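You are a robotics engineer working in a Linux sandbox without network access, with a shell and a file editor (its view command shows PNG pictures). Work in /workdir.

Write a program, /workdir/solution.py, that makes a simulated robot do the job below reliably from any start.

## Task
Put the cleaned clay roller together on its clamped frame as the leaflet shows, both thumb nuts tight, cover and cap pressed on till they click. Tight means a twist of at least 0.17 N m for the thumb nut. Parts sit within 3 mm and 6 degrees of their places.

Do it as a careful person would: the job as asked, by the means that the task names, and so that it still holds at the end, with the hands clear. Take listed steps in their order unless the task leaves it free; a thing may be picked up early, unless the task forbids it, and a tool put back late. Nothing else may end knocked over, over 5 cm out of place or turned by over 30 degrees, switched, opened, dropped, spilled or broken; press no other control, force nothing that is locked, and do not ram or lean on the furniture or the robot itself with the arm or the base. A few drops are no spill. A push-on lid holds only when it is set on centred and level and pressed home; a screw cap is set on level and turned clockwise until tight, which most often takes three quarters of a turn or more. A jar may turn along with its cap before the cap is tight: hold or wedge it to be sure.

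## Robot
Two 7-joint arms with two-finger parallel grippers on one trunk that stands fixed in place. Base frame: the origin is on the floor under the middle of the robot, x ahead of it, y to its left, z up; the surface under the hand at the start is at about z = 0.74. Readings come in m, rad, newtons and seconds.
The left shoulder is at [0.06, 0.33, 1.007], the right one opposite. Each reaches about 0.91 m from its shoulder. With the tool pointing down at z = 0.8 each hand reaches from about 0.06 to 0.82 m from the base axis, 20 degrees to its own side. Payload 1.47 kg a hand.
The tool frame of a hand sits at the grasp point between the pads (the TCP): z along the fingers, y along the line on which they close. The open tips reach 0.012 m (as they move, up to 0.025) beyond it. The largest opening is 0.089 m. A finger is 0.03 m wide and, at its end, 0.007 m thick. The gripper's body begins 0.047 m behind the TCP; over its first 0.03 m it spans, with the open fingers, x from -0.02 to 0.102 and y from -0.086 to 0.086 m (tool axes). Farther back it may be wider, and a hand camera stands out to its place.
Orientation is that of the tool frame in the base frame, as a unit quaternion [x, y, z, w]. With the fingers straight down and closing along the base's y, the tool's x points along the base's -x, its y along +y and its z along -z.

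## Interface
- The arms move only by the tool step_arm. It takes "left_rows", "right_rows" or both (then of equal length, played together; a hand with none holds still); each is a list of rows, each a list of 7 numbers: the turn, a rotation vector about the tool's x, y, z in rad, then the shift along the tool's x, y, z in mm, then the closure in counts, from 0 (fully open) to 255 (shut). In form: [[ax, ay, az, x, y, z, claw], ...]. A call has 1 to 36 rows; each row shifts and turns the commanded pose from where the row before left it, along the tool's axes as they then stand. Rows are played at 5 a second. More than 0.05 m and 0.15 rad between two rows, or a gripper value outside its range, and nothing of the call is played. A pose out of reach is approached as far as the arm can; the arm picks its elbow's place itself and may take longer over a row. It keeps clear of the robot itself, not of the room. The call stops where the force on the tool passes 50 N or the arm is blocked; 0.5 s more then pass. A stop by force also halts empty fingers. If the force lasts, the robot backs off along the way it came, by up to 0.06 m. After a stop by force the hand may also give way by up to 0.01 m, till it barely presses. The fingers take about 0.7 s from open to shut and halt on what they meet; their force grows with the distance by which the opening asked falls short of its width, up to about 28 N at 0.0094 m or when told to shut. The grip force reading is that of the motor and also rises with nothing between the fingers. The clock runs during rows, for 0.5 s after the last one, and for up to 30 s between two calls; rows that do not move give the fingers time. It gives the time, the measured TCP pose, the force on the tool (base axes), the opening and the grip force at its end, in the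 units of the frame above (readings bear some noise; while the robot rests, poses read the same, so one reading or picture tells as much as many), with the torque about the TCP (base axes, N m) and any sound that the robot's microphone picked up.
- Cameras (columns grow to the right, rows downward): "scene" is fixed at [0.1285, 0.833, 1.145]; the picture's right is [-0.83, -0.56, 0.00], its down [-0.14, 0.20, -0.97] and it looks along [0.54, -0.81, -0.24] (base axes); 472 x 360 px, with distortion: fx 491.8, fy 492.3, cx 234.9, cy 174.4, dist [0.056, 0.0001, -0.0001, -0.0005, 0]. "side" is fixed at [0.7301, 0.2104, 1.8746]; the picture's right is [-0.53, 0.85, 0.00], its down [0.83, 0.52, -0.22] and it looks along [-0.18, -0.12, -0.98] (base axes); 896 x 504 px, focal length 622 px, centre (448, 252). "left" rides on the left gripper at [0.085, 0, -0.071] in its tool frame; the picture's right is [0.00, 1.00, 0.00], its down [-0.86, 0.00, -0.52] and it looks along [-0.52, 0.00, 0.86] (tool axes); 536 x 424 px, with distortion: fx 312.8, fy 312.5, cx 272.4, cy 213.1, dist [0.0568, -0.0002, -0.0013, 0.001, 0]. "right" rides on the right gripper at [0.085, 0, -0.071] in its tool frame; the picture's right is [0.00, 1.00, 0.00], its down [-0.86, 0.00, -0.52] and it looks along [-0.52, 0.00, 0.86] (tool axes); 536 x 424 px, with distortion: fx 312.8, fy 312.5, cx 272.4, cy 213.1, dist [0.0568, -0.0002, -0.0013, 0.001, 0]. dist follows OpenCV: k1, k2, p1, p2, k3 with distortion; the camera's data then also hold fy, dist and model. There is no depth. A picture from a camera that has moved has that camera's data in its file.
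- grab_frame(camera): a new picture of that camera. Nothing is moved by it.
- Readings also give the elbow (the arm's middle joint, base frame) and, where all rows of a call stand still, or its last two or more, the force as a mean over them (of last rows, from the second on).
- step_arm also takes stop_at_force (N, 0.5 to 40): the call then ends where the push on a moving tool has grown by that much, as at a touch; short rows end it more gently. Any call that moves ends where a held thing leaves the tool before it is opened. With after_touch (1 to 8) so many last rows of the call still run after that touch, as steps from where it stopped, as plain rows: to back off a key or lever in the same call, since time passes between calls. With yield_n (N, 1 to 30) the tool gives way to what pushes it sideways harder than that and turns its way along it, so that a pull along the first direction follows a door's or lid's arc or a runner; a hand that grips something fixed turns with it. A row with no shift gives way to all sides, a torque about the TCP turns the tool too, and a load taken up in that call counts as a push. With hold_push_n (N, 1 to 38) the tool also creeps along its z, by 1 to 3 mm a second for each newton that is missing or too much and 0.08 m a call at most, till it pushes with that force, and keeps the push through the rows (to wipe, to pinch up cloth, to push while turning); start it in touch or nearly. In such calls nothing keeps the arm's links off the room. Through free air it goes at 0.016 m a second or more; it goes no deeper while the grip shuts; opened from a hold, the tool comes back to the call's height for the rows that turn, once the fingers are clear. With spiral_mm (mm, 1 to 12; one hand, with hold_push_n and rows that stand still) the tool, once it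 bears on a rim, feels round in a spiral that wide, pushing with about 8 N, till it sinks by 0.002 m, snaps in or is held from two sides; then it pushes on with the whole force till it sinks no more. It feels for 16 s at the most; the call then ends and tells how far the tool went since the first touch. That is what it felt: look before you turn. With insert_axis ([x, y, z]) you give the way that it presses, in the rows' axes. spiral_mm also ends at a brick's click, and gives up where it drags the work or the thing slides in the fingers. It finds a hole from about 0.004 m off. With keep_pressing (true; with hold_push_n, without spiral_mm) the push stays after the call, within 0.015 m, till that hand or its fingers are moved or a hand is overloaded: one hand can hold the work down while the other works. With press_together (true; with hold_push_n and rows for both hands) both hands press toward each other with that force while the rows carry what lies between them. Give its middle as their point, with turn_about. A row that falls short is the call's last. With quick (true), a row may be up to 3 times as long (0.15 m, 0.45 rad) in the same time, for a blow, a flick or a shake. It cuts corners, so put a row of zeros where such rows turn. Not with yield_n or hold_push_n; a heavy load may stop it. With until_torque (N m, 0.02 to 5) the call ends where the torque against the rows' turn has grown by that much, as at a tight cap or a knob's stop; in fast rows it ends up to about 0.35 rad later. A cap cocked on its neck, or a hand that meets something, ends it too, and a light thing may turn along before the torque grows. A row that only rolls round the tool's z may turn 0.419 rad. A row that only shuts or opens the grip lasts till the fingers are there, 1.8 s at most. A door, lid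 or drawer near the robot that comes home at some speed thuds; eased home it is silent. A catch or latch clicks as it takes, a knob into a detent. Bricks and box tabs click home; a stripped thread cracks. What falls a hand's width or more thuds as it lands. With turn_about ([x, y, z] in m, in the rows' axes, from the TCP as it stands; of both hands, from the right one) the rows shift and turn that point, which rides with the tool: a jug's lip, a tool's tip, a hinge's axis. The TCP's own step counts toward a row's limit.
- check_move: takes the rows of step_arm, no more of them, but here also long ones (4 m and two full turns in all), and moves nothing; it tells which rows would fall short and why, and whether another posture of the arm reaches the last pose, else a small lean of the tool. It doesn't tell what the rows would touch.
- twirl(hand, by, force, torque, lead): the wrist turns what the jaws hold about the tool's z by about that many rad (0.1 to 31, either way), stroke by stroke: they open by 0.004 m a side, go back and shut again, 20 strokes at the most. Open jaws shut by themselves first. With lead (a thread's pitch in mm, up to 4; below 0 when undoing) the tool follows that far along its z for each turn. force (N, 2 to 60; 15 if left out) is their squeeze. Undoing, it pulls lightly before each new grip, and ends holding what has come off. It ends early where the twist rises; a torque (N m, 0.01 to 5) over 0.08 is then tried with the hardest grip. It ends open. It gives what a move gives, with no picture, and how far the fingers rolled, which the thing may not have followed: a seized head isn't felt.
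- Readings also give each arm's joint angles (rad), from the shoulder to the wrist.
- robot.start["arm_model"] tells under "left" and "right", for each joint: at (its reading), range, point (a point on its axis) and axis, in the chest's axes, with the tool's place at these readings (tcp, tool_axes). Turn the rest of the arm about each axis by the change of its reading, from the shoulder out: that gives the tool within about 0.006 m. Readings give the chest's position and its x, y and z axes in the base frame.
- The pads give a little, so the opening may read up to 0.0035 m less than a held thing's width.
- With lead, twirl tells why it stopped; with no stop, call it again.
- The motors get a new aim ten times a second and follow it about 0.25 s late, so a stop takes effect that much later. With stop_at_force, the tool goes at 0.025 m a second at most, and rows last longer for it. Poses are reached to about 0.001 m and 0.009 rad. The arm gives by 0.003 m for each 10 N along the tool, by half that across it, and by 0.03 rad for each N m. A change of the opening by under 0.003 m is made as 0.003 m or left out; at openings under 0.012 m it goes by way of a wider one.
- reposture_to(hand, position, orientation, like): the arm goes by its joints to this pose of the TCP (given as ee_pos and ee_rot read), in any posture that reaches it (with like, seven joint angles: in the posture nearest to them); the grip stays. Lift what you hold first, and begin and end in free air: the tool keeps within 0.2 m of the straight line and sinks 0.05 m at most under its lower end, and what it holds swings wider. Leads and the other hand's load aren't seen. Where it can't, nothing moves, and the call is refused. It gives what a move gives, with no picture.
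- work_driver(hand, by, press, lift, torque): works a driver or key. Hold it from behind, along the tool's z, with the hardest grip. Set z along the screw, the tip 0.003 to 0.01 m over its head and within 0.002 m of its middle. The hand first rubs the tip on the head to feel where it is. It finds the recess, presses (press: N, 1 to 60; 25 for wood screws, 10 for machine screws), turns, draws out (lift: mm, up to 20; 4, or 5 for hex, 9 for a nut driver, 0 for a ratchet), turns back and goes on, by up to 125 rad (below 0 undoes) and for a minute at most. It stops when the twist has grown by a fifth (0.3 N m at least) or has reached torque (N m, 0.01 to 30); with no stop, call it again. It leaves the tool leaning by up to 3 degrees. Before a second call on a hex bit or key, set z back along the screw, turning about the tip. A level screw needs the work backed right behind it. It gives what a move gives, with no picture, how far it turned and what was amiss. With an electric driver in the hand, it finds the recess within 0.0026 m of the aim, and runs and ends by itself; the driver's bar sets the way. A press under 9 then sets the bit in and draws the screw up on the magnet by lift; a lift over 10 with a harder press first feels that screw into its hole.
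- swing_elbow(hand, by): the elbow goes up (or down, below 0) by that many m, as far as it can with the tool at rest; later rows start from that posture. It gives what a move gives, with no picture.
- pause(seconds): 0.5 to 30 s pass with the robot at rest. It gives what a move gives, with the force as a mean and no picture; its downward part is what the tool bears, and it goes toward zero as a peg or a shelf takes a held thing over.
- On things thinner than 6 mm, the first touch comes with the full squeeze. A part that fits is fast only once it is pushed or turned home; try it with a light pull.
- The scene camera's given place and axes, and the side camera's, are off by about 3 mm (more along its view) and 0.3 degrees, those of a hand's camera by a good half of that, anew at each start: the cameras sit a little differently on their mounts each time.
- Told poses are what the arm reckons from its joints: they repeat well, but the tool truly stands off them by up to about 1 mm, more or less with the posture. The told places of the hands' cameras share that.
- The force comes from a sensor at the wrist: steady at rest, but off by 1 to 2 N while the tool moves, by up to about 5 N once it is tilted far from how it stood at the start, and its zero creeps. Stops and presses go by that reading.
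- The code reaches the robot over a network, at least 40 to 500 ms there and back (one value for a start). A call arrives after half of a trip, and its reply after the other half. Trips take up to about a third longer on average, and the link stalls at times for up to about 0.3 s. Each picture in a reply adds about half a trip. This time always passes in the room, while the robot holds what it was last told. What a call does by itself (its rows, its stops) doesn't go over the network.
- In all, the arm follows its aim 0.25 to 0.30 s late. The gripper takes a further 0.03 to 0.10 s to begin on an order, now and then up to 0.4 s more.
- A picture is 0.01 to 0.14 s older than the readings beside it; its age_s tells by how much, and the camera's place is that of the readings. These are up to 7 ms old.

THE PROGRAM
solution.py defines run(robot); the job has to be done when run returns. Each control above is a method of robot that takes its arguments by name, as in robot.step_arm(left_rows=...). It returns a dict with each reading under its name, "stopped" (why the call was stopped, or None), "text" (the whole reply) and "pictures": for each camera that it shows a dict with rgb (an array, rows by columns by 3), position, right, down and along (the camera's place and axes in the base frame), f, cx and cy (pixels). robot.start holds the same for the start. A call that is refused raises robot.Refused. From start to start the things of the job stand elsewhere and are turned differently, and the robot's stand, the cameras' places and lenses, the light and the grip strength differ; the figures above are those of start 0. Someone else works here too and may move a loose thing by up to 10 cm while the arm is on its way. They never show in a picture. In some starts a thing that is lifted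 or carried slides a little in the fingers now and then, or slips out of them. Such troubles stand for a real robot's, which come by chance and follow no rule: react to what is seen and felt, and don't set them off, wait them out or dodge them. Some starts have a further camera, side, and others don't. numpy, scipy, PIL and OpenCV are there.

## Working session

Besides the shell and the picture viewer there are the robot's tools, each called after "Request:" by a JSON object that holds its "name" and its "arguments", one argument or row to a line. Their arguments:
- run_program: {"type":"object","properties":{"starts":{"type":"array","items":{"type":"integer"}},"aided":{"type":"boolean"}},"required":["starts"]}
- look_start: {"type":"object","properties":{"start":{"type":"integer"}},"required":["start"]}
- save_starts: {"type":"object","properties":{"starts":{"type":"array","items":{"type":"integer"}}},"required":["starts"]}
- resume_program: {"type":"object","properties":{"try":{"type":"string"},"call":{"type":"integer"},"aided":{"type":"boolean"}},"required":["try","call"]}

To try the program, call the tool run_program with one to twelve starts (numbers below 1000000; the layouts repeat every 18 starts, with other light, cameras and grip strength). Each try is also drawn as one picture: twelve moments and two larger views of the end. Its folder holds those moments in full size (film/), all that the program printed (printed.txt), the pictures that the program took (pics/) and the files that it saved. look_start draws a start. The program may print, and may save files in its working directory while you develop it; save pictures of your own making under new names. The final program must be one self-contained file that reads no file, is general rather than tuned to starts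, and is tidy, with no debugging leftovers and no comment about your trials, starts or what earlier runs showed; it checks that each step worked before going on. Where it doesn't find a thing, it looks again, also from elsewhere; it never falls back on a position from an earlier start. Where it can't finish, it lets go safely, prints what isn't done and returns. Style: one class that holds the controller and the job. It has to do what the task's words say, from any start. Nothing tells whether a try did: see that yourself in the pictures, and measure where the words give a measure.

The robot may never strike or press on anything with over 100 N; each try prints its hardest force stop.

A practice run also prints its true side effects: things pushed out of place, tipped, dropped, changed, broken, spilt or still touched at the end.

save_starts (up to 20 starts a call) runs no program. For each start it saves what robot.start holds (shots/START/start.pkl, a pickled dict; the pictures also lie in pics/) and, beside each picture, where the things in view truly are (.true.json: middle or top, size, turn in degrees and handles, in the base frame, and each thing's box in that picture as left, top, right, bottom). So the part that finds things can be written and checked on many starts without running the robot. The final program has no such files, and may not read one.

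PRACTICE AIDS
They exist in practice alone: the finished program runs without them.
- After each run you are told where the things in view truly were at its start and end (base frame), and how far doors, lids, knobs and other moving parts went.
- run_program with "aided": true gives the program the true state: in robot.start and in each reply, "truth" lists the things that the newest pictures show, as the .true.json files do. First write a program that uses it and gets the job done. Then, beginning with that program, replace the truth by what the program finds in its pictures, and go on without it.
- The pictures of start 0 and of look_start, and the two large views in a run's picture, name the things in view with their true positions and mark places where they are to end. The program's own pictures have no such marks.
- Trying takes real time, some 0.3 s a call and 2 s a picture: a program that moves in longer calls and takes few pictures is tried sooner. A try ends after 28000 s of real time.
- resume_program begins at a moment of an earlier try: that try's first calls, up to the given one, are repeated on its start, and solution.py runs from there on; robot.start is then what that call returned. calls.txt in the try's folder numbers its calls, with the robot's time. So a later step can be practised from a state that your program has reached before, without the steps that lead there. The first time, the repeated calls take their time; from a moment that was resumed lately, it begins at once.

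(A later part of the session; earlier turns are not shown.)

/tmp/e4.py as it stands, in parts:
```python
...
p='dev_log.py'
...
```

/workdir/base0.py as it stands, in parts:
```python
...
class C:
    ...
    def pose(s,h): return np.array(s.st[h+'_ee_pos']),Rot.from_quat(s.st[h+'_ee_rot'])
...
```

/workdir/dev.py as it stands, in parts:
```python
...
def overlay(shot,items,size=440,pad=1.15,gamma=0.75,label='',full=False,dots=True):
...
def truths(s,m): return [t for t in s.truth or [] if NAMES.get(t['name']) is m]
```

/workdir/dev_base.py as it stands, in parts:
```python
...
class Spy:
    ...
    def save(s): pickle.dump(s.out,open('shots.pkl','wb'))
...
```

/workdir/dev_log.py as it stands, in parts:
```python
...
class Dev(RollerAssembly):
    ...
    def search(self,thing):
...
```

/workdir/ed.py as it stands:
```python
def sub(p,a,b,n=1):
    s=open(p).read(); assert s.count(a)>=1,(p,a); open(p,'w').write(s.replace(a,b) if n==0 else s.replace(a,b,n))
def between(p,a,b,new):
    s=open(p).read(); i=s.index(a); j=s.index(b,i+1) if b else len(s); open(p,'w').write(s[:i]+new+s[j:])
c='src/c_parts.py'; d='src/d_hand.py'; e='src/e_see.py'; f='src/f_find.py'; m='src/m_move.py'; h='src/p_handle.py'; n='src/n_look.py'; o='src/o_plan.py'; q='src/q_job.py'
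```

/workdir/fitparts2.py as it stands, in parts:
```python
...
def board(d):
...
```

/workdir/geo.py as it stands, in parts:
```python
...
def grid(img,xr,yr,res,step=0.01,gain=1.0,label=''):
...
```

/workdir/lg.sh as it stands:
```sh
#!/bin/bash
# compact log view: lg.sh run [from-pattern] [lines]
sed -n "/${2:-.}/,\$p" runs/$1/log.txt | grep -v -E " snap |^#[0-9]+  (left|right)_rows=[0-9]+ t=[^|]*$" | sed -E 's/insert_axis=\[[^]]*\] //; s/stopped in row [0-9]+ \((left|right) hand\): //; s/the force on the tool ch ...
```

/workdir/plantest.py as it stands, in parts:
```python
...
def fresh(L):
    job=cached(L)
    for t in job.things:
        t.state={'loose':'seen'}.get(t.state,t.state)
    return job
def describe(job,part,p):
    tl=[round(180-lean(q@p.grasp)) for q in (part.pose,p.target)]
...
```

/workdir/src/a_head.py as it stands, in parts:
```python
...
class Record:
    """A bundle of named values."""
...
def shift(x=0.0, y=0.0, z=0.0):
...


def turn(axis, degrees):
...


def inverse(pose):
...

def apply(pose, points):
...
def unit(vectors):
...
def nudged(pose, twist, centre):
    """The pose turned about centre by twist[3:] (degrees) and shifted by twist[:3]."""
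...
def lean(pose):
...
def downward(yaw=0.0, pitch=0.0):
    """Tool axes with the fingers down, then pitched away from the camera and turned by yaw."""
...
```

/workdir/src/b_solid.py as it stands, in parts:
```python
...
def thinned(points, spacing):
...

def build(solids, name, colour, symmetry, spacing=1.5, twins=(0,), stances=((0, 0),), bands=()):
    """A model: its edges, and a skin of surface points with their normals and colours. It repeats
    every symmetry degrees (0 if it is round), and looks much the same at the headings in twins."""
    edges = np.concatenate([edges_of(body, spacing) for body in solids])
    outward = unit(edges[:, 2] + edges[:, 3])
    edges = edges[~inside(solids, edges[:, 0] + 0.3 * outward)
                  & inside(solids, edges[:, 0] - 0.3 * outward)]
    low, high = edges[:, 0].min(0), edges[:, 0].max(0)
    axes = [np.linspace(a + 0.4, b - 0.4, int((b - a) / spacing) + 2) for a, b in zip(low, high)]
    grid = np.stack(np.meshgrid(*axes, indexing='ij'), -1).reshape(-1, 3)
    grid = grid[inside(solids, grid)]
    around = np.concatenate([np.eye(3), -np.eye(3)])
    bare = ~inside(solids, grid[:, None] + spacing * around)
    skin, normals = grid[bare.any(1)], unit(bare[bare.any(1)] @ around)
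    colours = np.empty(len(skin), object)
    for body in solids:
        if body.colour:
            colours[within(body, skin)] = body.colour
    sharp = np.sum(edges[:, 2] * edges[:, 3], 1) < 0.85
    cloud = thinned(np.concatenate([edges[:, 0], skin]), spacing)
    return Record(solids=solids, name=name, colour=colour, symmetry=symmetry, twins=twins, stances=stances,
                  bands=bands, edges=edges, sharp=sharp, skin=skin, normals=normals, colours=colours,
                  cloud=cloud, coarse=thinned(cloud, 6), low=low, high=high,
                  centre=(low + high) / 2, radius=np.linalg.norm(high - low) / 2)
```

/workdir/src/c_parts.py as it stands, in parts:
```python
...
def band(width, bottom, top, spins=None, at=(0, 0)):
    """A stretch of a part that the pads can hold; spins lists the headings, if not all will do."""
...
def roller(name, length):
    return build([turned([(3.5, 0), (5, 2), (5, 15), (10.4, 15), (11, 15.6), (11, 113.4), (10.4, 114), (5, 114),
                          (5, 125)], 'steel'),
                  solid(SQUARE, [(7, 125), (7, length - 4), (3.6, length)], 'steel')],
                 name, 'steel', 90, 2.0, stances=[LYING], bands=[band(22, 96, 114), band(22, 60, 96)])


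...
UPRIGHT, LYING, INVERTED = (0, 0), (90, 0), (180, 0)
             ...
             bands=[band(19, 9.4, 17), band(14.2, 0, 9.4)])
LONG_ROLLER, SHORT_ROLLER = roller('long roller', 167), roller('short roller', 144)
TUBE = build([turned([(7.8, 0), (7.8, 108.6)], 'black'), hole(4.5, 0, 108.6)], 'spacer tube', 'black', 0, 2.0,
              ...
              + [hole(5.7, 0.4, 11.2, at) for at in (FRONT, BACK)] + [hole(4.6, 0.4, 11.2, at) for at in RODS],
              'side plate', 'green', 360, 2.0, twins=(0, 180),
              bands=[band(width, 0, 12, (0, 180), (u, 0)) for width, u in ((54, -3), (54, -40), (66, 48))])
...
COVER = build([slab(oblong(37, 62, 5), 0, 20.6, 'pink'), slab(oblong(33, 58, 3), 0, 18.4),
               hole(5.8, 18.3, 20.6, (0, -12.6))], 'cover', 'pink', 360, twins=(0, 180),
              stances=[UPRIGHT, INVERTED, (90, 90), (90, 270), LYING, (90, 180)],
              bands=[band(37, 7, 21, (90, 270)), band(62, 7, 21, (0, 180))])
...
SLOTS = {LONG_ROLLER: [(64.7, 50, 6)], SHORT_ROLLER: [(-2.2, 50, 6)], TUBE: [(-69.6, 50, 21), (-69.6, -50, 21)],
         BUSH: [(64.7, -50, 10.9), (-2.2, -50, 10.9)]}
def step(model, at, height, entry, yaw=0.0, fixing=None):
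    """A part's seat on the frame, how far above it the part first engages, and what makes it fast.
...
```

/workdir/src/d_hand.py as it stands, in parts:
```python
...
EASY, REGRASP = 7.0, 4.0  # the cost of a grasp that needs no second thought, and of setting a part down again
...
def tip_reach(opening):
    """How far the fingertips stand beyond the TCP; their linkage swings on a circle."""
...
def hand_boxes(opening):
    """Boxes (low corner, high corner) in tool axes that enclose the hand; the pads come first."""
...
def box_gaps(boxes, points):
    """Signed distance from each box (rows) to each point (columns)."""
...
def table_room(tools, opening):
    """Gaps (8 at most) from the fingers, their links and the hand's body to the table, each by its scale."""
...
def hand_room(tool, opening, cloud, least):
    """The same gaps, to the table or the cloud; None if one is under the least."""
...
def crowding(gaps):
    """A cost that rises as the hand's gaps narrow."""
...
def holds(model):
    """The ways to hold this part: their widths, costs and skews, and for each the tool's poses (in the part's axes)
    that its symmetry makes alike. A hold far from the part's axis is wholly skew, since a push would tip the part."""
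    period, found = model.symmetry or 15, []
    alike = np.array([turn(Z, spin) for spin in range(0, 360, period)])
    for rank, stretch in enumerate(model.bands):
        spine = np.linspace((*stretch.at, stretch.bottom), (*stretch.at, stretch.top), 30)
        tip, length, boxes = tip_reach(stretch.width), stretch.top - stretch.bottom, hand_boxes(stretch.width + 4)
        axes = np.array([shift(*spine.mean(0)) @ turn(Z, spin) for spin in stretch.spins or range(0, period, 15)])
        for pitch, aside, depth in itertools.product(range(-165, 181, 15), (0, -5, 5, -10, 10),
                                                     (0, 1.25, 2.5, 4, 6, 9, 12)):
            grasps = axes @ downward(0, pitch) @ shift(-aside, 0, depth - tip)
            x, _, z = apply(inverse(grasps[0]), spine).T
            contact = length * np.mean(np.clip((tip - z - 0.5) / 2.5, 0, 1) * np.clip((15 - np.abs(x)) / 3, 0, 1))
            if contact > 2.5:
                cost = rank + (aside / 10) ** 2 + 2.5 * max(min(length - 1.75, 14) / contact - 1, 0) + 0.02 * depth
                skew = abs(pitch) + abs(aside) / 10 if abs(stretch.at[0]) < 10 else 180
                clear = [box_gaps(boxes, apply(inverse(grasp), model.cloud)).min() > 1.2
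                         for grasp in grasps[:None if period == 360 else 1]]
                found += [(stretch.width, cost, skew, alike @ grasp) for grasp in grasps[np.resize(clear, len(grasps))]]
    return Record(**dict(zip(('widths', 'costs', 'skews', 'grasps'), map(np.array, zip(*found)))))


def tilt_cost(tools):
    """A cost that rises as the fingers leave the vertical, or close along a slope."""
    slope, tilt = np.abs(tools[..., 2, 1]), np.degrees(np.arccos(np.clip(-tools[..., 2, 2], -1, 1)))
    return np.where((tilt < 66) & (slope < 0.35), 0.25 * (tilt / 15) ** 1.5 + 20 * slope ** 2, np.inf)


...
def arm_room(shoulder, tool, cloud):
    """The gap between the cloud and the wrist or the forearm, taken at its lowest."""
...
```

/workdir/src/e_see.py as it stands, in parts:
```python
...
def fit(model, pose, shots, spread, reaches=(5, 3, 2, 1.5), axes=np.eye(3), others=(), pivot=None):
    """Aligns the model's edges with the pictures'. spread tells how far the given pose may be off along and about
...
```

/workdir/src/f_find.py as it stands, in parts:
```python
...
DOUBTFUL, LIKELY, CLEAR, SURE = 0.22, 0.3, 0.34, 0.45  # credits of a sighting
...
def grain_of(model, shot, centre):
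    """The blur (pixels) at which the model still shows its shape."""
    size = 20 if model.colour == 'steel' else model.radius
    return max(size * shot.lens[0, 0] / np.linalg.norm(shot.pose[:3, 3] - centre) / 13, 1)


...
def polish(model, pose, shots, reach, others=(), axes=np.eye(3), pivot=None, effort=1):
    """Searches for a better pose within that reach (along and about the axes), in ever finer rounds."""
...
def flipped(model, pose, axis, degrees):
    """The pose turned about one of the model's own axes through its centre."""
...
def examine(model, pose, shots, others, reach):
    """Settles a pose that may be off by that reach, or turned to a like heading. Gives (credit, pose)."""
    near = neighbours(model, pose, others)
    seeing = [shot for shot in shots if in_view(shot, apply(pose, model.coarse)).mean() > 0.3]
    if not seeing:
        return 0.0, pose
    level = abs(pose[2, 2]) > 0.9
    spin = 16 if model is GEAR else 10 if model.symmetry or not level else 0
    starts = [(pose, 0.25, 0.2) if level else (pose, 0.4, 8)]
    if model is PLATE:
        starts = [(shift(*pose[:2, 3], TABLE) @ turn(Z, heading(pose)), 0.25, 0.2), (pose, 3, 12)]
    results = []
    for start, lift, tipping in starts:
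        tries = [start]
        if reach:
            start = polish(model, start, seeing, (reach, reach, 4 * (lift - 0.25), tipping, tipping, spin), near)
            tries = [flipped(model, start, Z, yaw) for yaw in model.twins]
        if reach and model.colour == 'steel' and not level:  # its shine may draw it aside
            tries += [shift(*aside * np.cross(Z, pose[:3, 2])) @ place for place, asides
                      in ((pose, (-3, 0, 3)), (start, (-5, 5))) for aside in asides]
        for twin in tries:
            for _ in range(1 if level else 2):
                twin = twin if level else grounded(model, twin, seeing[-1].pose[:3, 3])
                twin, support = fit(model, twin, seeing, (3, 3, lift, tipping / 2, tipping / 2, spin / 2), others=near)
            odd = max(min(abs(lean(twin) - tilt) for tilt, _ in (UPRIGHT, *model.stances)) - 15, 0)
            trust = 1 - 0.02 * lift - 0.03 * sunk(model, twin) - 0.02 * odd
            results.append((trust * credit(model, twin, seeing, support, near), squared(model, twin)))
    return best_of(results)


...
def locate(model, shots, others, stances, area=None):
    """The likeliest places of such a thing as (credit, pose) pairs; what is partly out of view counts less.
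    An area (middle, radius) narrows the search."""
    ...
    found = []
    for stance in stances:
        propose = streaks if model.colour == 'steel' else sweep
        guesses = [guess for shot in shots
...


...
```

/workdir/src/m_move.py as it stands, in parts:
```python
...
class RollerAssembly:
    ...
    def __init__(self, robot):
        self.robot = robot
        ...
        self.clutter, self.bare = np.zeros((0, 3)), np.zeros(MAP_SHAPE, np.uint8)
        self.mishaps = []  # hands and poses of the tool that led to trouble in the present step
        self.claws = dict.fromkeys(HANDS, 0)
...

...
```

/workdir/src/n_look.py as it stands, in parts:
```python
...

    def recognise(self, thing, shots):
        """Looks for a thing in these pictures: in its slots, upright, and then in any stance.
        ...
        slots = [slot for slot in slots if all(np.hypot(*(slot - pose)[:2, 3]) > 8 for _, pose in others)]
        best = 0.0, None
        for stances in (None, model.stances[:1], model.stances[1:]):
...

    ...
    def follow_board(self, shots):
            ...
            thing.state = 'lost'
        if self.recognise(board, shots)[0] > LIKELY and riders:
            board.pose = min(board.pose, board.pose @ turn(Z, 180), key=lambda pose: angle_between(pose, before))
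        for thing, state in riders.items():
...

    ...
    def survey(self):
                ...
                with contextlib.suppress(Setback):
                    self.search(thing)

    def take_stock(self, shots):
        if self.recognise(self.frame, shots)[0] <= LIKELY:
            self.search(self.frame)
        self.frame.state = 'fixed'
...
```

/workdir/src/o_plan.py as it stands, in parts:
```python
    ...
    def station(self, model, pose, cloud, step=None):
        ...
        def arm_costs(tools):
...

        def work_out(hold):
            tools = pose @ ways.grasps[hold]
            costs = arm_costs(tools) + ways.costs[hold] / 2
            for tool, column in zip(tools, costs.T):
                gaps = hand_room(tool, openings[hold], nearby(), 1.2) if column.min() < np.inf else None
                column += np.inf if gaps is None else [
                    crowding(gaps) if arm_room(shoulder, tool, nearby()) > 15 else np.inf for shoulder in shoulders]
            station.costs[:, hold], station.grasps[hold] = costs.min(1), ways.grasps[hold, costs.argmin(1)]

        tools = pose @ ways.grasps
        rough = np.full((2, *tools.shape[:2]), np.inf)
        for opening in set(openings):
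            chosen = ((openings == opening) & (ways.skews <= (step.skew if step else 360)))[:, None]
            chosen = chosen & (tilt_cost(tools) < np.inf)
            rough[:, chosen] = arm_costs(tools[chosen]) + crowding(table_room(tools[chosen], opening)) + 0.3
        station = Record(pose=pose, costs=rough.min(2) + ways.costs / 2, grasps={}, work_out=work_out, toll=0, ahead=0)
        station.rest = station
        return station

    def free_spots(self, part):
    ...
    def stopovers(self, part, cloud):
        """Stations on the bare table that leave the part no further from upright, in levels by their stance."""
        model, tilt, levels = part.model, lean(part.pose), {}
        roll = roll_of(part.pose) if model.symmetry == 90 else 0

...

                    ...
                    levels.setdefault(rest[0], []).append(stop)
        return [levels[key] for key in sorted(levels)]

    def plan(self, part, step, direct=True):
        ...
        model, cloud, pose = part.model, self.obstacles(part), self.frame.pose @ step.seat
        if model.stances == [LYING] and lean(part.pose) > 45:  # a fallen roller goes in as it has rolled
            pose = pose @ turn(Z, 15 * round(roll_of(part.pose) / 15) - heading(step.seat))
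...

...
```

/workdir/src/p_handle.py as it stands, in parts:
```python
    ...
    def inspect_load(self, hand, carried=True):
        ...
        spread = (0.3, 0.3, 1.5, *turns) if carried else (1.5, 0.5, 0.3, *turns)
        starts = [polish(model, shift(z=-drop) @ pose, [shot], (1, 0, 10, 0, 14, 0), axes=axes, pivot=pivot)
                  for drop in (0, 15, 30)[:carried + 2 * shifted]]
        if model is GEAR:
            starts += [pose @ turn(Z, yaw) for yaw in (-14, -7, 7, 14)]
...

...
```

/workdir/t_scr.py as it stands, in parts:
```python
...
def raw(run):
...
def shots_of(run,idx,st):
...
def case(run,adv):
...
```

```bash
cd /workdir && export OMP_NUM_THREADS=1; (python3 plantest.py 0 1 2 3 4 5 6 7 8 > /tmp/pa.txt & python3 plantest.py 9 10 11 12 13 14 15 16 17 > /tmp/pb.txt; wait); cat /tmp/pa.txt /tmp/pb.txt > /tmp/plan_before.txt
python3 - <<'E'
from ed import *
sub('src/b_solid.py','''def build(solids, name, colour, symmetry, spacing=1.5, twins=(0,), stances=((0, 0),), bands=()):''','''def build(solids, name, colour, symmetry, spacing=1.5, twins=(0,), stances=((0, 0),), bands=(), weight=0.3):''')
sub('src/b_solid.py','''                  cloud=cloud, coarse=thinned(cloud, 6), low=low, high=high,
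''','''                  cloud=cloud, coarse=thinned(cloud, 6), low=low, high=high, weight=weight, balance=grid.mean(0),
''')
sub(c,"bands=[band(22, 96, 114), band(22, 60, 96)])","bands=[band(22, 96, 114), band(22, 52, 84)], weight=2.8)")
sub(c,"'side plate', 'green', 360, 2.0, twins=(0, 180),","'side plate', 'green', 360, 2.0, twins=(0, 180), weight=2.0,")
between(d,'''    """The ways to hold this part''','''def tilt_cost''','''    """The ways to hold this part: their widths, costs, skews and levers (from the pads to the centre of gravity),
    and for each the tool's poses (in the part's axes) that its symmetry makes alike.
    A hold far from the part's axis is wholly skew, since a push would tip the part."""
    period, found = model.symmetry or 15, []
    alike = np.array([turn(Z, spin) for spin in range(0, 360, period)])
    for rank, stretch in enumerate(model.bands):
        spine = np.linspace((*stretch.at, stretch.bottom), (*stretch.at, stretch.top), 30)
        tip, length, boxes = tip_reach(stretch.width), stretch.top - stretch.bottom, hand_boxes(stretch.width + 4)
        axes = np.array([shift(*spine.mean(0)) @ turn(Z, spin) for spin in stretch.spins or range(0, period, 15)])
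        for pitch, aside, depth in itertools.product(range(-165, 181, 15), (0, -5, 5, -10, 10),
                                                     (0, 1.25, 2.5, 4, 6, 9, 12)):
            grasps = axes @ downward(0, pitch) @ shift(-aside, 0, depth - tip)
            x, _, z = apply(inverse(grasps[0]), spine).T
            touch = np.clip((tip - z - 0.5) / 2.5, 0, 1) * np.clip((15 - np.abs(x)) / 3, 0, 1)
            contact = length * touch.mean()
            if contact > 2.5:
                cost = rank + (aside / 10) ** 2 + 2.5 * max(min(length - 1.75, 14) / contact - 1, 0) + 0.02 * depth
                skew = abs(pitch) + abs(aside) / 10 if abs(stretch.at[0]) < 10 else 180
                lever = model.balance - np.average(spine, 0, touch)
                clear = [box_gaps(boxes, apply(inverse(grasp), model.cloud)).min() > 1.2
                         for grasp in grasps[:None if period == 360 else 1]]
                found += [(stretch.width, cost, skew, lever @ grasp[:3, :3], alike @ grasp)
                          for grasp in grasps[np.resize(clear, len(grasps))]]
    return Record(**dict(zip(('widths', 'costs', 'skews', 'levers', 'grasps'), map(np.array, zip(*found)))))


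def swing_cost(model, tools):
    """For all holds, with the tool at these poses, a cost that rises as the part's weight would swing it."""
    return (model.weight * np.cross(holds(model).levers[:, None], tools[..., 2, :3])[..., 1] / 35) ** 4


''')
between(o,'''        def work_out(hold):''','''        station.rest = station''','''        def work_out(hold):
            costs = arm_costs(tools[hold]) + own[hold]
            for tool, column in zip(tools[hold], costs.T):
                gaps = hand_room(tool, openings[hold], nearby(), 1.2) if column.min() < np.inf else None
                if gaps is None or hand_room(tool, ways.widths[hold], nearby(), 0.8) is None:
                    column += np.inf
                else:
                    column += [crowding(gaps) if arm_room(shoulder, tool, nearby()) > 15 else np.inf
                               for shoulder in shoulders]
            station.costs[:, hold], station.grasps[hold] = costs.min(1), ways.grasps[hold, costs.argmin(1)]

        tools = pose @ ways.grasps
        own, rough = ways.costs[:, None] / 2 + swing_cost(model, tools), np.full((2, *tools.shape[:2]), np.inf)
        for opening in set(openings):
            chosen = ((openings == opening) & (ways.skews <= (step.skew if step else 360)))[:, None]
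            chosen = chosen & (tilt_cost(tools) < np.inf)
            rough[:, chosen] = arm_costs(tools[chosen]) + crowding(table_room(tools[chosen], opening)) + 0.3
        station = Record(pose=pose, costs=(rough + own).min(2), grasps={}, work_out=work_out, toll=0, ahead=0)
''')
E
(python3 plantest.py 0 1 2 3 4 5 6 7 8 > /tmp/pa.txt & python3 plantest.py 9 10 11 12 13 14 15 16 17 > /tmp/pb.txt; wait); cat /tmp/pa.txt /tmp/pb.txt > /tmp/plan_after.txt; python3 - <<'E'
for a,b in zip(open('/tmp/plan_before.txt'),open('/tmp/plan_after.txt')):
    a,b=a.split(),b.split(); print(a[0],[(x,y) for x,y in zip(a,b) if x!=y])
E
for L in 0 7 13; do python3 t_rec.py $L 2 3; done
```

```text
0 [('[28s]', '[27s]'), ('plat:r11.1(h4.2)t15/15>(456,226,l0)l1.1(h0.7)', 'plat:r83.6(h3.3)t30/30>(456,226,l0)l1.1(h0.7)'), ('34', '33')]
1 [('[5s]', '[6s]'), ('10', '11')]
2 [('cran:l2.9(h1.0)', 'cran:l3.0(h1.0)')]
3 [('[2s]', '[3s]'), ('roll:l5.8(h0.2)t60/60', 'roll:l6.5(h2.0)t45/45'), ('7', '8')]
4 [('6', '7')]
5 [('[2s]', '[3s]')]
6 [('[1s]', '[2s]'), ('roll:r3.1(h1.2)t30/30', 'roll:r3.2(h0.4)t30/30'), ('5', '6')]
7 [('[1s]', '[2s]'), ('9', '12')]
8 [('nut:l8.0(h1.1)>(422,-4,l0)l0.4(h0.1)', 'nut:l8.0(h1.1)[5s]>(422,-4,l0)l0.4(h0.1)'), ('cran:r2.9(h1.0)', 'cran:r3.0(h1.0)'), ('11', '13')]
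9 [('[26s]', '[25s]'), ('30', '29')]
10 [('[3s]', '[4s]'), ('cran:r3.4(h1.0)', 'cran:r3.5(h1.0)'), ('8', '10')]
11 [('[4s]', '[5s]'), ('cran:l2.8(h1.0)', 'cran:l2.9(h1.0)'), ('9', '10')]
12 [('4', '5')]
13 [('[1s]', '[2s]'), ('5', '6')]
14 [('[2s]', '[3s]'), ('6', '8')]
15 [('[6s]', '[7s]'), ('bush:l9.5(h1.1)>(428,76,l0)r2.4(h0.8)', 'bush:l9.5(h1.1)[4s]>(428,76,l0)r2.4(h0.8)'), ('roll:l5.8(h0.2)t60/60', 'roll:l6.5(h2.0)t45/45'), ('14', '16')]
16 [('[1s]', '[2s]'), ('roll:r3.9(h2.1)t15/15', 'roll:r4.0(h1.3)t15/15'), ('plat:r2.2(h0.7)', 'plat:r2.3(h0.7)'), ('cran:r2.8(h1.0)', 'cran:r2.9(h1.0)')]
17 [('cran:l2.9(h1.0)', 'cran:l3.0(h1.0)')]
2 long roller (90, 0) r5.1(h1.4)t30/60[1s] r4.9(h1.4)t30/60[0s] l5.1(h1.4)t30/60[0s]
3 short roller (90, 0) NONE[357. 199.][1s] NONE[464. 351.][0s] NONE[335. 299.][0s]
2 long roller (90, 0) l6.0(h2.0)t30/60[1s] l5.0(h1.4)t30/60[0s] l5.5(h2.0)t30/60[0s]
3 short roller (90, 0) l13.7(h1.1)t4/4>90[1s] l12.9(h1.1)>90[1s] l13.0(h1.1)>90[1s]
2 long roller (90, 0) l8.2(h2.9)t31/60[1s] l6.2(h1.3)t60/30[0s] l6.6(h2.0)t31/60[0s]
3 short roller (90, 0) NONE[ 517. -345.][1s] NONE[404. 249.][0s] NONE[ 706. -344.][0s]
```

```bash
cd /workdir && export OMP_NUM_THREADS=1; cat t_stock.py; python3 - <<'E'
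from ed import *
sub('src/b_solid.py','bands=(), weight=0.3):','bands=(), weight=0.0):')
sub('src/b_solid.py','''and looks much the same at the headings in twins."""''','''and looks much the same at the headings in twins.
    A weight (N) is given where it can swing the part between the pads."""''')
sub(c," weight=2.0,","")
sub(o,'''        """Stations on the bare table that leave the part no further from upright, in levels by their stance."""
        model, tilt, levels = part.model, lean(part.pose), {}
''','''        """Stations that leave the part no further from upright, in levels by their stance: on the bare table,
        and for a fallen roller in the holes of the parts board."""
        model, tilt, levels = part.model, lean(part.pose), {}
''')
sub(o,'''        return [levels[key] for key in sorted(levels)]
''','''        if model in ROLLERS and tilt > 20:
            for socket, yaw in itertools.product(self.vacant(self.sockets, part), range(0, 90, 15)):
                levels.setdefault(0, []).append(self.station(model, socket @ turn(Z, yaw), cloud))
                levels[0][-1].toll = REGRASP
        return [levels[key] for key in sorted(levels)]
''')
sub(o,"if model.stances == [LYING] and lean(part.pose) > 45:","if model in ROLLERS and lean(part.pose) > 45:")
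sub(c,"LONG_ROLLER, SHORT_ROLLER = roller(","ROLLERS = LONG_ROLLER, SHORT_ROLLER = roller(")
sub(f,"size = 20 if model.colour == 'steel' else","size = 20 if model in ROLLERS else")
sub(f,"if reach and model.colour == 'steel' and not level:","if reach and model in ROLLERS and not level:")
sub(f,"streaks if model.colour == 'steel' else","streaks if model in ROLLERS else")
between(n,'''    def recognise(self''','''        best = 0.0, None''','''    def vacant(self, slots, thing):
        """The poses of those slots of the parts board that no other thing stands in."""
        poses = [self.board.pose @ slot for slot in slots if self.board.state != 'lost']
        return [pose for pose in poses if all(np.hypot(*(pose - other)[:2, 3]) > 8 for _, other in self.others(thing))]

    def recognise(self, thing, shots):
        """Looks for a thing in these pictures: in its slots, upright, and then in any stance.
        Gives the best (credit, pose), which is taken for the thing if it is likely."""
        model, others = thing.model, self.others(thing)
        slots = self.vacant([turn(Z, yaw) @ shift(*slot) for slot in SLOTS.get(model, ()) for yaw in (0, 180)], thing)
''')
sub(n,'''        if self.recognise(board, shots)[0] > LIKELY and riders:
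''','''        if self.recognise(board, shots)[0] > LIKELY and before is not None:
''')
sub(n,'''                    self.search(thing)

    def take_stock''','''                    self.search(thing)
        self.sockets = [inverse(self.board.pose) @ shift(*pose[:3, 3]) for model, pose in self.others()
                        if model in ROLLERS and lean(pose) < 10 and self.board.state != 'lost']

    def take_stock''')
sub(m,'''        self.mishaps = []''','''        self.sockets = []  # the holes that the rollers stood in, in the axes of the parts board
        self.mishaps = []''')
sub('plantest.py','''    return job
''','''    job.sockets=[inverse(job.board.pose)@shift(*p[:3,3]) for m,p in job.others() if m in ROLLERS]
    return job
''')
E
cat > /tmp/rr.sh <<'E'
for L in "$@"; do echo -n "L$L "; python3 t_rec.py $L 3; done
E
(bash /tmp/rr.sh 0 1 2 3 4 5 6 7 8 > /tmp/a.txt & bash /tmp/rr.sh 9 10 11 12 13 14 15 16 17 > /tmp/b.txt; wait); cat /tmp/a.txt /tmp/b.txt
```

```text
from surveys import *
import sys,time
def stock(L,cache=True):
    S,T=survey(L)
    job=RollerAssembly(Record(start=pickle.load(open(f'/workdir/shots/{L}/start.pkl','rb'))))
    for h in HANDS: job.tune_camera(h,[s for s in S if s.hand==h])
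    job.take_stock(S)
    pickle.dump(dict(things=[(t.model.name,t.pose,t.state) for t in job.things],clutter=job.clutter,bare=job.bare,greys=job.greys,mounts=job.mounts),open(f'/workdir/runs/{SURV[L]}/stock.pkl','wb'))
    return job,S,T
def cached(L,shots=False):
    job=RollerAssembly(Record(start=pickle.load(open(f'/workdir/shots/{L}/start.pkl','rb'))))
    d=pickle.load(open(f'/workdir/runs/{SURV[L]}/stock.pkl','rb')); job.things.append(Record(model=SHEET))
    for t,(n,p,st) in zip(job.things,d.pop('things')): t.pose,t.state=p,st
    vars(job).update(d); job.frames=dict.fromkeys(HANDS,job.frame.pose)
    if not shots: return job
    S,T=survey(L); return job,[job.develop(s.hand,s) for s in S],T
if __name__=='__main__':
  for L in map(int,sys.argv[1:]):
    t0=time.time(); job,S,T=stock(L); dt=time.time()-t0
    items=[(NAMES[t['name']],true_pose(t)) for t in T if t['name'] in NAMES]; out=[]
    for t in job.things:
        m=t.model
        if t.state=='lost': out.append(m.name+':LOST'); continue
        if m is SHEET: out.append(f'leaf {(t.pose[:2,3]-job.frame.pose[:2,3]).round()} {heading(t.pose):.0f}')
        if m in (SHEET,FRAME): continue
        d,P=min([(np.linalg.norm(apply(t.pose,m.centre)-apply(P,m.centre)),P) for mm,P in items if mm is m],key=lambda x:x[0])
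        a=abs(wrapped(heading(P)-heading(t.pose),m.symmetry)) if m.symmetry else 0
        sc=examine(m,t.pose,S,job.others(t),0)[0]
        out.append(f'{m.name.split()[0 if "roller" in m.name else -1][:5]}{sc*100:.0f}'+(f'(d{d:.0f})' if d>3 else '')+(f'(a{a:.0f})' if a>4 else '')+(f'(t{lean(t.pose):.0f})' if lean(t.pose)>3 else ''))
    print(L,*out,len(job.clutter)//3,round(dt),flush=True)
L0 3 short roller (90, 0) r15.3(h1.4)t30/60>0[3s] r15.9(h1.4)t30/60>0[3s] l14.5(h1.4)t30/60>0[3s]
L1 3 short roller (90, 0) r13.7(h2.0)t30/60>0[3s] l14.1(h2.0)t31/60>0[2s] l13.7(h2.0)t30/60>0[2s]
L2 3 short roller (90, 0) l16.0(h2.0)t31/60>0[3s] l14.4(h1.4)t30/60>0[2s] l14.7(h1.4)t30/60>0[2s]
L3 3 short roller (90, 0) l17.3(h2.0)t31/60>0[4s] l15.1(h1.4)t30/60>0[3s] r15.9(h2.0)t30/60>0[3s]
L4 3 short roller (90, 0) r18.3(h2.9)t31/60>0[3s] l15.6(h2.0)t45/45>0[3s] l16.0(h1.5)t30/60>0[3s]
L5 3 short roller (90, 0) l12.8(h2.0)t30/60>0[2s] l12.6(h2.0)t30/60>0[2s] l13.9(h2.0)t31/60>0[2s]
L6 3 short roller (90, 0) r7.7(h2.7)t60/30[1s] l13.5(h2.9)t31/60>0[1s] l13.0(h1.1)>90[2s]
L7 3 short roller (90, 0) l11.8(h2.0)t30/60>0[2s] r10.2(h4.1)t61/30[1s] l10.6(h1.4)t30/60>0[1s]
L8 3 short roller (90, 0) l14.3(h2.0)t31/60>0[3s] l14.9(h2.9)t31/60>0[2s] l13.8(h2.0)t30/60>0[2s]
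L9 3 short roller (90, 0) l13.2(h2.0)t31/60>0[2s] l12.3(h2.0)t30/60>0[1s] r11.6(h1.4)t30/60>0[1s]
L10 3 short roller (90, 0) l16.7(h2.0)t31/60>0[3s] l15.6(h1.4)t30/60>0[3s] r16.9(h2.0)t30/60>0[3s]
L11 3 short roller (90, 0) l15.8(h2.7)t60/30>0[3s] l14.9(h2.0)t30/60>0[2s] r21.7(h1.1)t5/5>90>0[2s]
L12 3 short roller (90, 0) l11.2(h1.4)t30/60>0[2s] l11.1(h2.0)t30/60>0[1s] l10.6(h1.4)t30/60>0[1s]
L13 3 short roller (90, 0) l16.7(h3.8)t31/60>0[3s] l12.8(h2.7)t60/30>0[1s] l13.8(h2.9)t31/60>0[1s]
L14 3 short roller (90, 0) l14.9(h2.0)t30/60>0[3s] l16.2(h2.0)t31/60>0[2s] r141.4(h1.1)>90>0[2s]
L15 3 short roller (90, 0) l15.7(h1.4)t30/60>0[4s] l16.0(h1.4)t30/60>0[3s] l17.0(h1.4)t30/60>0[3s]
L16 3 short roller (90, 0) r11.7(h1.4)t30/60>0[2s] l12.1(h1.4)t30/60>0[1s] l11.6(h1.4)t30/60>0[1s]
L17 3 short roller (90, 0) l15.3(h2.0)t30/60>0[3s] r21.1(h1.1)t6/6>90>0[2s] l20.2(h1.1)>90>0[2s]
```

```bash
cd /workdir && export OMP_NUM_THREADS=1; cat > t_sw.py <<'E'
# support against swing angle for held rollers
from t_scr import *
def curve(run,i0,i,M):
    P,ST=raw(run); adv=max(k for k,st in enumerate(ST) if st['shot']<=i0); c=case(run,adv)
    s0,s=shots_of(run,[i0,i],c.st)
    pose0=examine(M,c.pose,[s0],c.others,5)[1]; grasp=inverse(pose0)@s0.tool
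    pose=s.tool@inverse(grasp); pivot=grasp[:3,3]; across=s.tool[:3,1]; level=unit(np.cross(across,Z)); axes=np.c_[level,across,np.cross(level,across)]
    t=truths(s,M)[0]; out=[]
    for a in (-45,-30,-15,0,15,30,45):
        st=nudged(pose,np.r_[0,0,0,a*across],apply(pose,pivot))
        st=polish(M,st,[s],(1,0,10,0,14,0),axes=axes,pivot=pivot)
        p,sup=fit(M,st,[s],(0.3,0.3,1.5,0.3,1.2,0.3),axes=axes,pivot=pivot)
        out.append(f'{sup:.2f}/{lean(p):.0f}/{np.linalg.norm(apply(p,M.centre)-np.array(t["centre"])*1000):.0f}')
    print(run,i,'true tilt',t['tilt'],'exp',round(lean(pose)),f'{fit(M,pose,[s],(0.3,0.3,1.5,0.3,1.2,0.3),axes=axes,pivot=pivot)[1]:.2f}',*out,flush=True)
for i in (42,43,44,45): curve('019_start43',41,i,LONG_ROLLER)
curve('019_start52',52,53,LONG_ROLLER); curve('019_start52',62,63,LONG_ROLLER); curve('019_start52',113,114,SHORT_ROLLER); curve('019_start52',113,115,SHORT_ROLLER); curve('019_start52',123,124,SHORT_ROLLER)
curve('019_start49',62,63,SHORT_ROLLER); curve('019_start50',128,129,LONG_ROLLER)
E
python3 t_sw.py
```

```text
019_start43 42 true tilt 47 exp 1 0.10 0.45/41/8 0.36/38/7 0.17/26/7 0.22/13/22 0.23/12/22 0.19/36/38 0.16/57/49
019_start43 43 true tilt 48 exp 15 0.14 0.60/47/2 0.54/46/3 0.44/44/3 0.20/27/6 0.16/14/10 0.16/30/34 0.19/45/44
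019_start43 44 true tilt 47 exp 14 0.16 0.64/46/1 0.64/46/1 0.33/40/3 0.20/27/5 0.16/14/10 0.18/28/33 0.17/36/44
019_start43 45 true tilt 54 exp 89 0.10 0.39/60/9 0.42/59/13 0.36/62/10 0.09/99/29 0.14/117/39 0.13/119/36 0.12/142/35
019_start52 53 true tilt 36 exp 0 0.14 0.13/58/50 0.08/16/22 0.22/1/21 0.23/1/21 0.17/24/16 0.61/36/3 0.59/36/5
019_start52 63 true tilt 38 exp 1 0.19 0.13/58/52 0.15/20/24 0.22/14/25 0.19/15/21 0.12/18/11 0.53/38/5 0.52/37/5
019_start52 114 true tilt 41 exp 0 0.15 0.15/47/59 0.15/18/36 0.17/16/34 0.16/12/20 0.21/25/6 0.16/43/13 0.49/40/4
019_start52 115 true tilt 28 exp 11 0.21 0.15/49/54 0.18/53/56 0.17/13/25 0.23/2/16 0.19/15/8 0.31/23/2 0.40/25/3
019_start52 124 true tilt 35 exp 0 0.26 0.58/33/4 0.59/33/3 0.41/27/11 0.28/10/17 0.22/15/32 0.24/42/56 0.24/43/56
019_start49 63 true tilt 0 exp 0 0.52 0.12/37/7 0.23/17/4 0.25/6/8 0.23/13/7 0.56/0/1 0.15/32/21 0.14/34/24
019_start50 129 true tilt 0 exp 90 0.00 0.00/90/361 0.00/90/351 0.00/90/341 0.00/90/332 0.00/90/325 0.22/90/313 0.22/90/312
```

```bash
cd /workdir && export OMP_NUM_THREADS=1; python3 - <<'E'
from ed import *
sub(h,'''        starts = [polish(model, shift(z=-drop) @ pose, [shot], (1, 0, 10, 0, 14, 0), axes=axes, pivot=pivot)
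                  for drop in (0, 15, 30)[:carried + 2 * shifted]]
''','''        starts = [shift(z=-drop) @ pose for drop in (0, 15, 30)[:carried + 2 * shifted]]
        if carried and model.weight and lean(part.pose) > 45:
            starts += [nudged(pose, np.r_[0 * Z, swing * across], shot.tool[:3, 3]) for swing in (-45, -25, 25, 45)]
        starts = [polish(model, start, [shot], (1, 0, 10, 0, 14, 0), axes=axes, pivot=pivot) for start in starts]
''')
E
./lg.sh 019_start41 "===== 11" 60 | head -60; grep -n "^===== 11" runs/019_start41/log.txt
```

```text
===== 11 cover seen t 1254.0 adv 14 03:22
 plan right 3.9 final w 62 tilt [0, 0] yaw [17, -90] tip [10. -0. 8.] 1s
 examine 0.45 [637.03 -45.11 750.24] yaw 18 lean 0
 examine 0.45 [637.03 -45.1 750.24] yaw 18 lean 0
 examine 0.46 [637. -45.11 750.2 ] yaw 18 lean 0
 recheck ERR [ 1. -0.11 0.2 ] yaw -0.4 lean 0.1 true tilt 0 foot 0
#417 r8 saf=7 t=1263.8 [646.4 -42.1 793.1] F [0.0, 0.1, 0.2] w 70.8
 examine 0.46 [636.81 -44.85 750.15] yaw 17 lean 0
 examine 0.46 [636.88 -44.83 750.15] yaw 17 lean 0
 examine 0.45 [636.93 -44.99 750.13] yaw 17 lean 0
 recheck ERR [0.93 0.01 0.13] yaw -0.6 lean 0.1 true tilt 0 foot 0
#423 r10 saf=7.0 t=1274.1 [645.7 -41.8 767.3] F [0.2, 0.0, 0.1] w 70.8
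 lower left -0.9
 fit cover 0.49 d[-0.4 0.01 -0.03] w[ 0.01 -0.07 -0.25]
 inhand ERR [ 0.47 -0.16 0.57] yaw -0.7 lean 0.3 true tilt 0 foot 0
 INJECT drop at [618.36 -48.92 945.09]
#429 r14 t=1285.2 [604.1 -53.1 966.8] F [0.1, 0.0, 0.1] w 78.4 q [29, 28, -3, 80, 2, 72, 52] | heard: thud
 !! inspect_load it has slipped out
 !! carry it has slipped out
 !! install it has slipped out
===== 11 cover lost t 1294.5 adv 15 03:23
 found cover [638.51 -5.61 740.02] ERR [-1.5 0.39 0.32] yaw -179.8 lean 0.1 true tilt 180 foot 0 7s
 weigh 0.48 [639.52 -5.54 750.24] yaw 145 lean 180
 weigh 0.49 [639.45 -5.59 750.18] yaw 145 lean 0
 weigh 0.17 [639.11 4.7 761.93] yaw 44 lean 88
 weigh 0.11 [647.33 9.25 772.55] yaw 149 lean 89
 weigh 0.09 [619.03 12.43 761.31] yaw -140 lean 88
 weigh 0.48 [639.4 -5.64 749.6 ] yaw 145 lean 0
 weigh 0.47 [639.42 -5.61 749.52] yaw -35 lean 0
 weigh 0.34 [639.48 -5.54 749.15] yaw 144 lean 176
 weigh 0.30 [640.19 -6.1 748.42] yaw -35 lean 173
 weigh 0.17 [639.75 3.85 760.34] yaw 13 lean 84
 weigh 0.16 [639.62 3.73 760.87] yaw -172 lean 84
 weigh 0.06 [651.53 11.52 758.02] yaw 140 lean 96
 weigh 0.06 [651.84 11.99 758.49] yaw -40 lean 96
 weigh 0.47 [639.38 -5.63 749.57] yaw 145 lean 1
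 weigh 0.47 [639.41 -5.62 749.48] yaw -35 lean 0
 weigh 0.43 [639.53 -5.62 749.39] yaw 144 lean 179
 weigh 0.40 [639.51 -5.71 749.67] yaw -35 lean 179
 scrutiny cover certain [639.45 -5.59 750.18] ERR [-0.55 0.41 0.18] yaw -0.1 lean 0.1 true tilt 180 foot 0 59s
===== 11 cover certain t 1336.6 adv 16 03:24
 plan left 2.1 final w 37 tilt [15, 15] yaw [55, 180] tip [ 0. 1. 10.1] 0s
 weigh 0.48 [639.45 -5.66 750.13] yaw 145 lean 0
 recheck ERR [-0.55 0.34 0.13] yaw -0.1 lean 0.1 true tilt 180 foot 0
#455 r8 saf=7 t=1370.1 [643.1 -0.9 798.7] F [-0.2, -0.1, 0.4] w 46.5
 weigh 0.43 [639.33 -5.67 750.12] yaw 145 lean 0
 examine 0.30 [642.02 -1.58 750.24] yaw -35 lean 0
 examine 0.44 [639.22 -5.57 750.25] yaw -35 lean 0
 examine 0.45 [639.16 -5.62 750.22] yaw -35 lean 0
 examine 0.23 [639.54 -6.27 750.25] yaw 143 lean 0
 examine 0.44 [639.19 -5.61 750.21] yaw 145 lean 180
 examine 0.39 [639.04 -5.18 750.28] yaw 144 lean 180
 examine 0.45 [639.21 -5.5 750.23] yaw 145 lean 180
 examine 0.45 [639.24 -5.59 750.22] yaw 145 lean 180
 examine 0.16 [649.33 0.81 758.84] yaw 47 lean 90
 examine 0.21 [650.49 16.13 763.14] yaw 56 lean 91
 examine 0.15 [650.56 11.68 763.03] yaw -107 lean 85
 examine 0.12 [642.46 0.93 759.98] yaw -42 lean 81
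 examine 0.11 [647.78 3.57 761.65] yaw -140 lean 93
 examine 0.15 [653.15 15.03 761.81] yaw 83 lean 87
712:===== 11 cover seen t 1254.0 adv 14 03:22
747:===== 11 cover lost t 1294.5 adv 15 03:23
778:===== 11 cover certain t 1336.6 adv 16 03:24
904:===== 11 cover doubtful t 1626.5 adv 17 03:37
931:===== 11 cover certain t 1654.1 adv 18 03:37
1063:===== 11 cover lost t 1949.2 adv 19 03:51
1095:===== 11 cover certain t 2000.9 adv 20 03:52
1221:===== 11 cover doubtful t 2280.7 adv 21 04:04
```

```bash
cd /workdir && export OMP_NUM_THREADS=1; python3 - <<'E'
from t_scr import *
ims=[]
for run,adv in (('019_start41',15),('019_start41',17)):
    c=case(run,adv); S=shots_of(run,c.idx[-3:],c.st); P=c.after
    if lean(P)<90: P=flipped(COVER,P,X,180)
    for s in S:
        P2=max((fit(COVER,flipped(COVER,P,Z,a),S,(1,1,.3,.3,.3,1)) for a in (0,180)),key=lambda a:a[1])[0]
        ims.append(overlay(s,[(COVER,P2)],size=400,dots=False)); 
    for s in S: ims.append(overlay(s,[(COVER,P2)],size=400))
Image.fromarray(np.vstack([np.hstack(ims[k:k+3]) for k in range(0,len(ims),3)])).save('/tmp/v.png')
E
```

```text
(no output)
```

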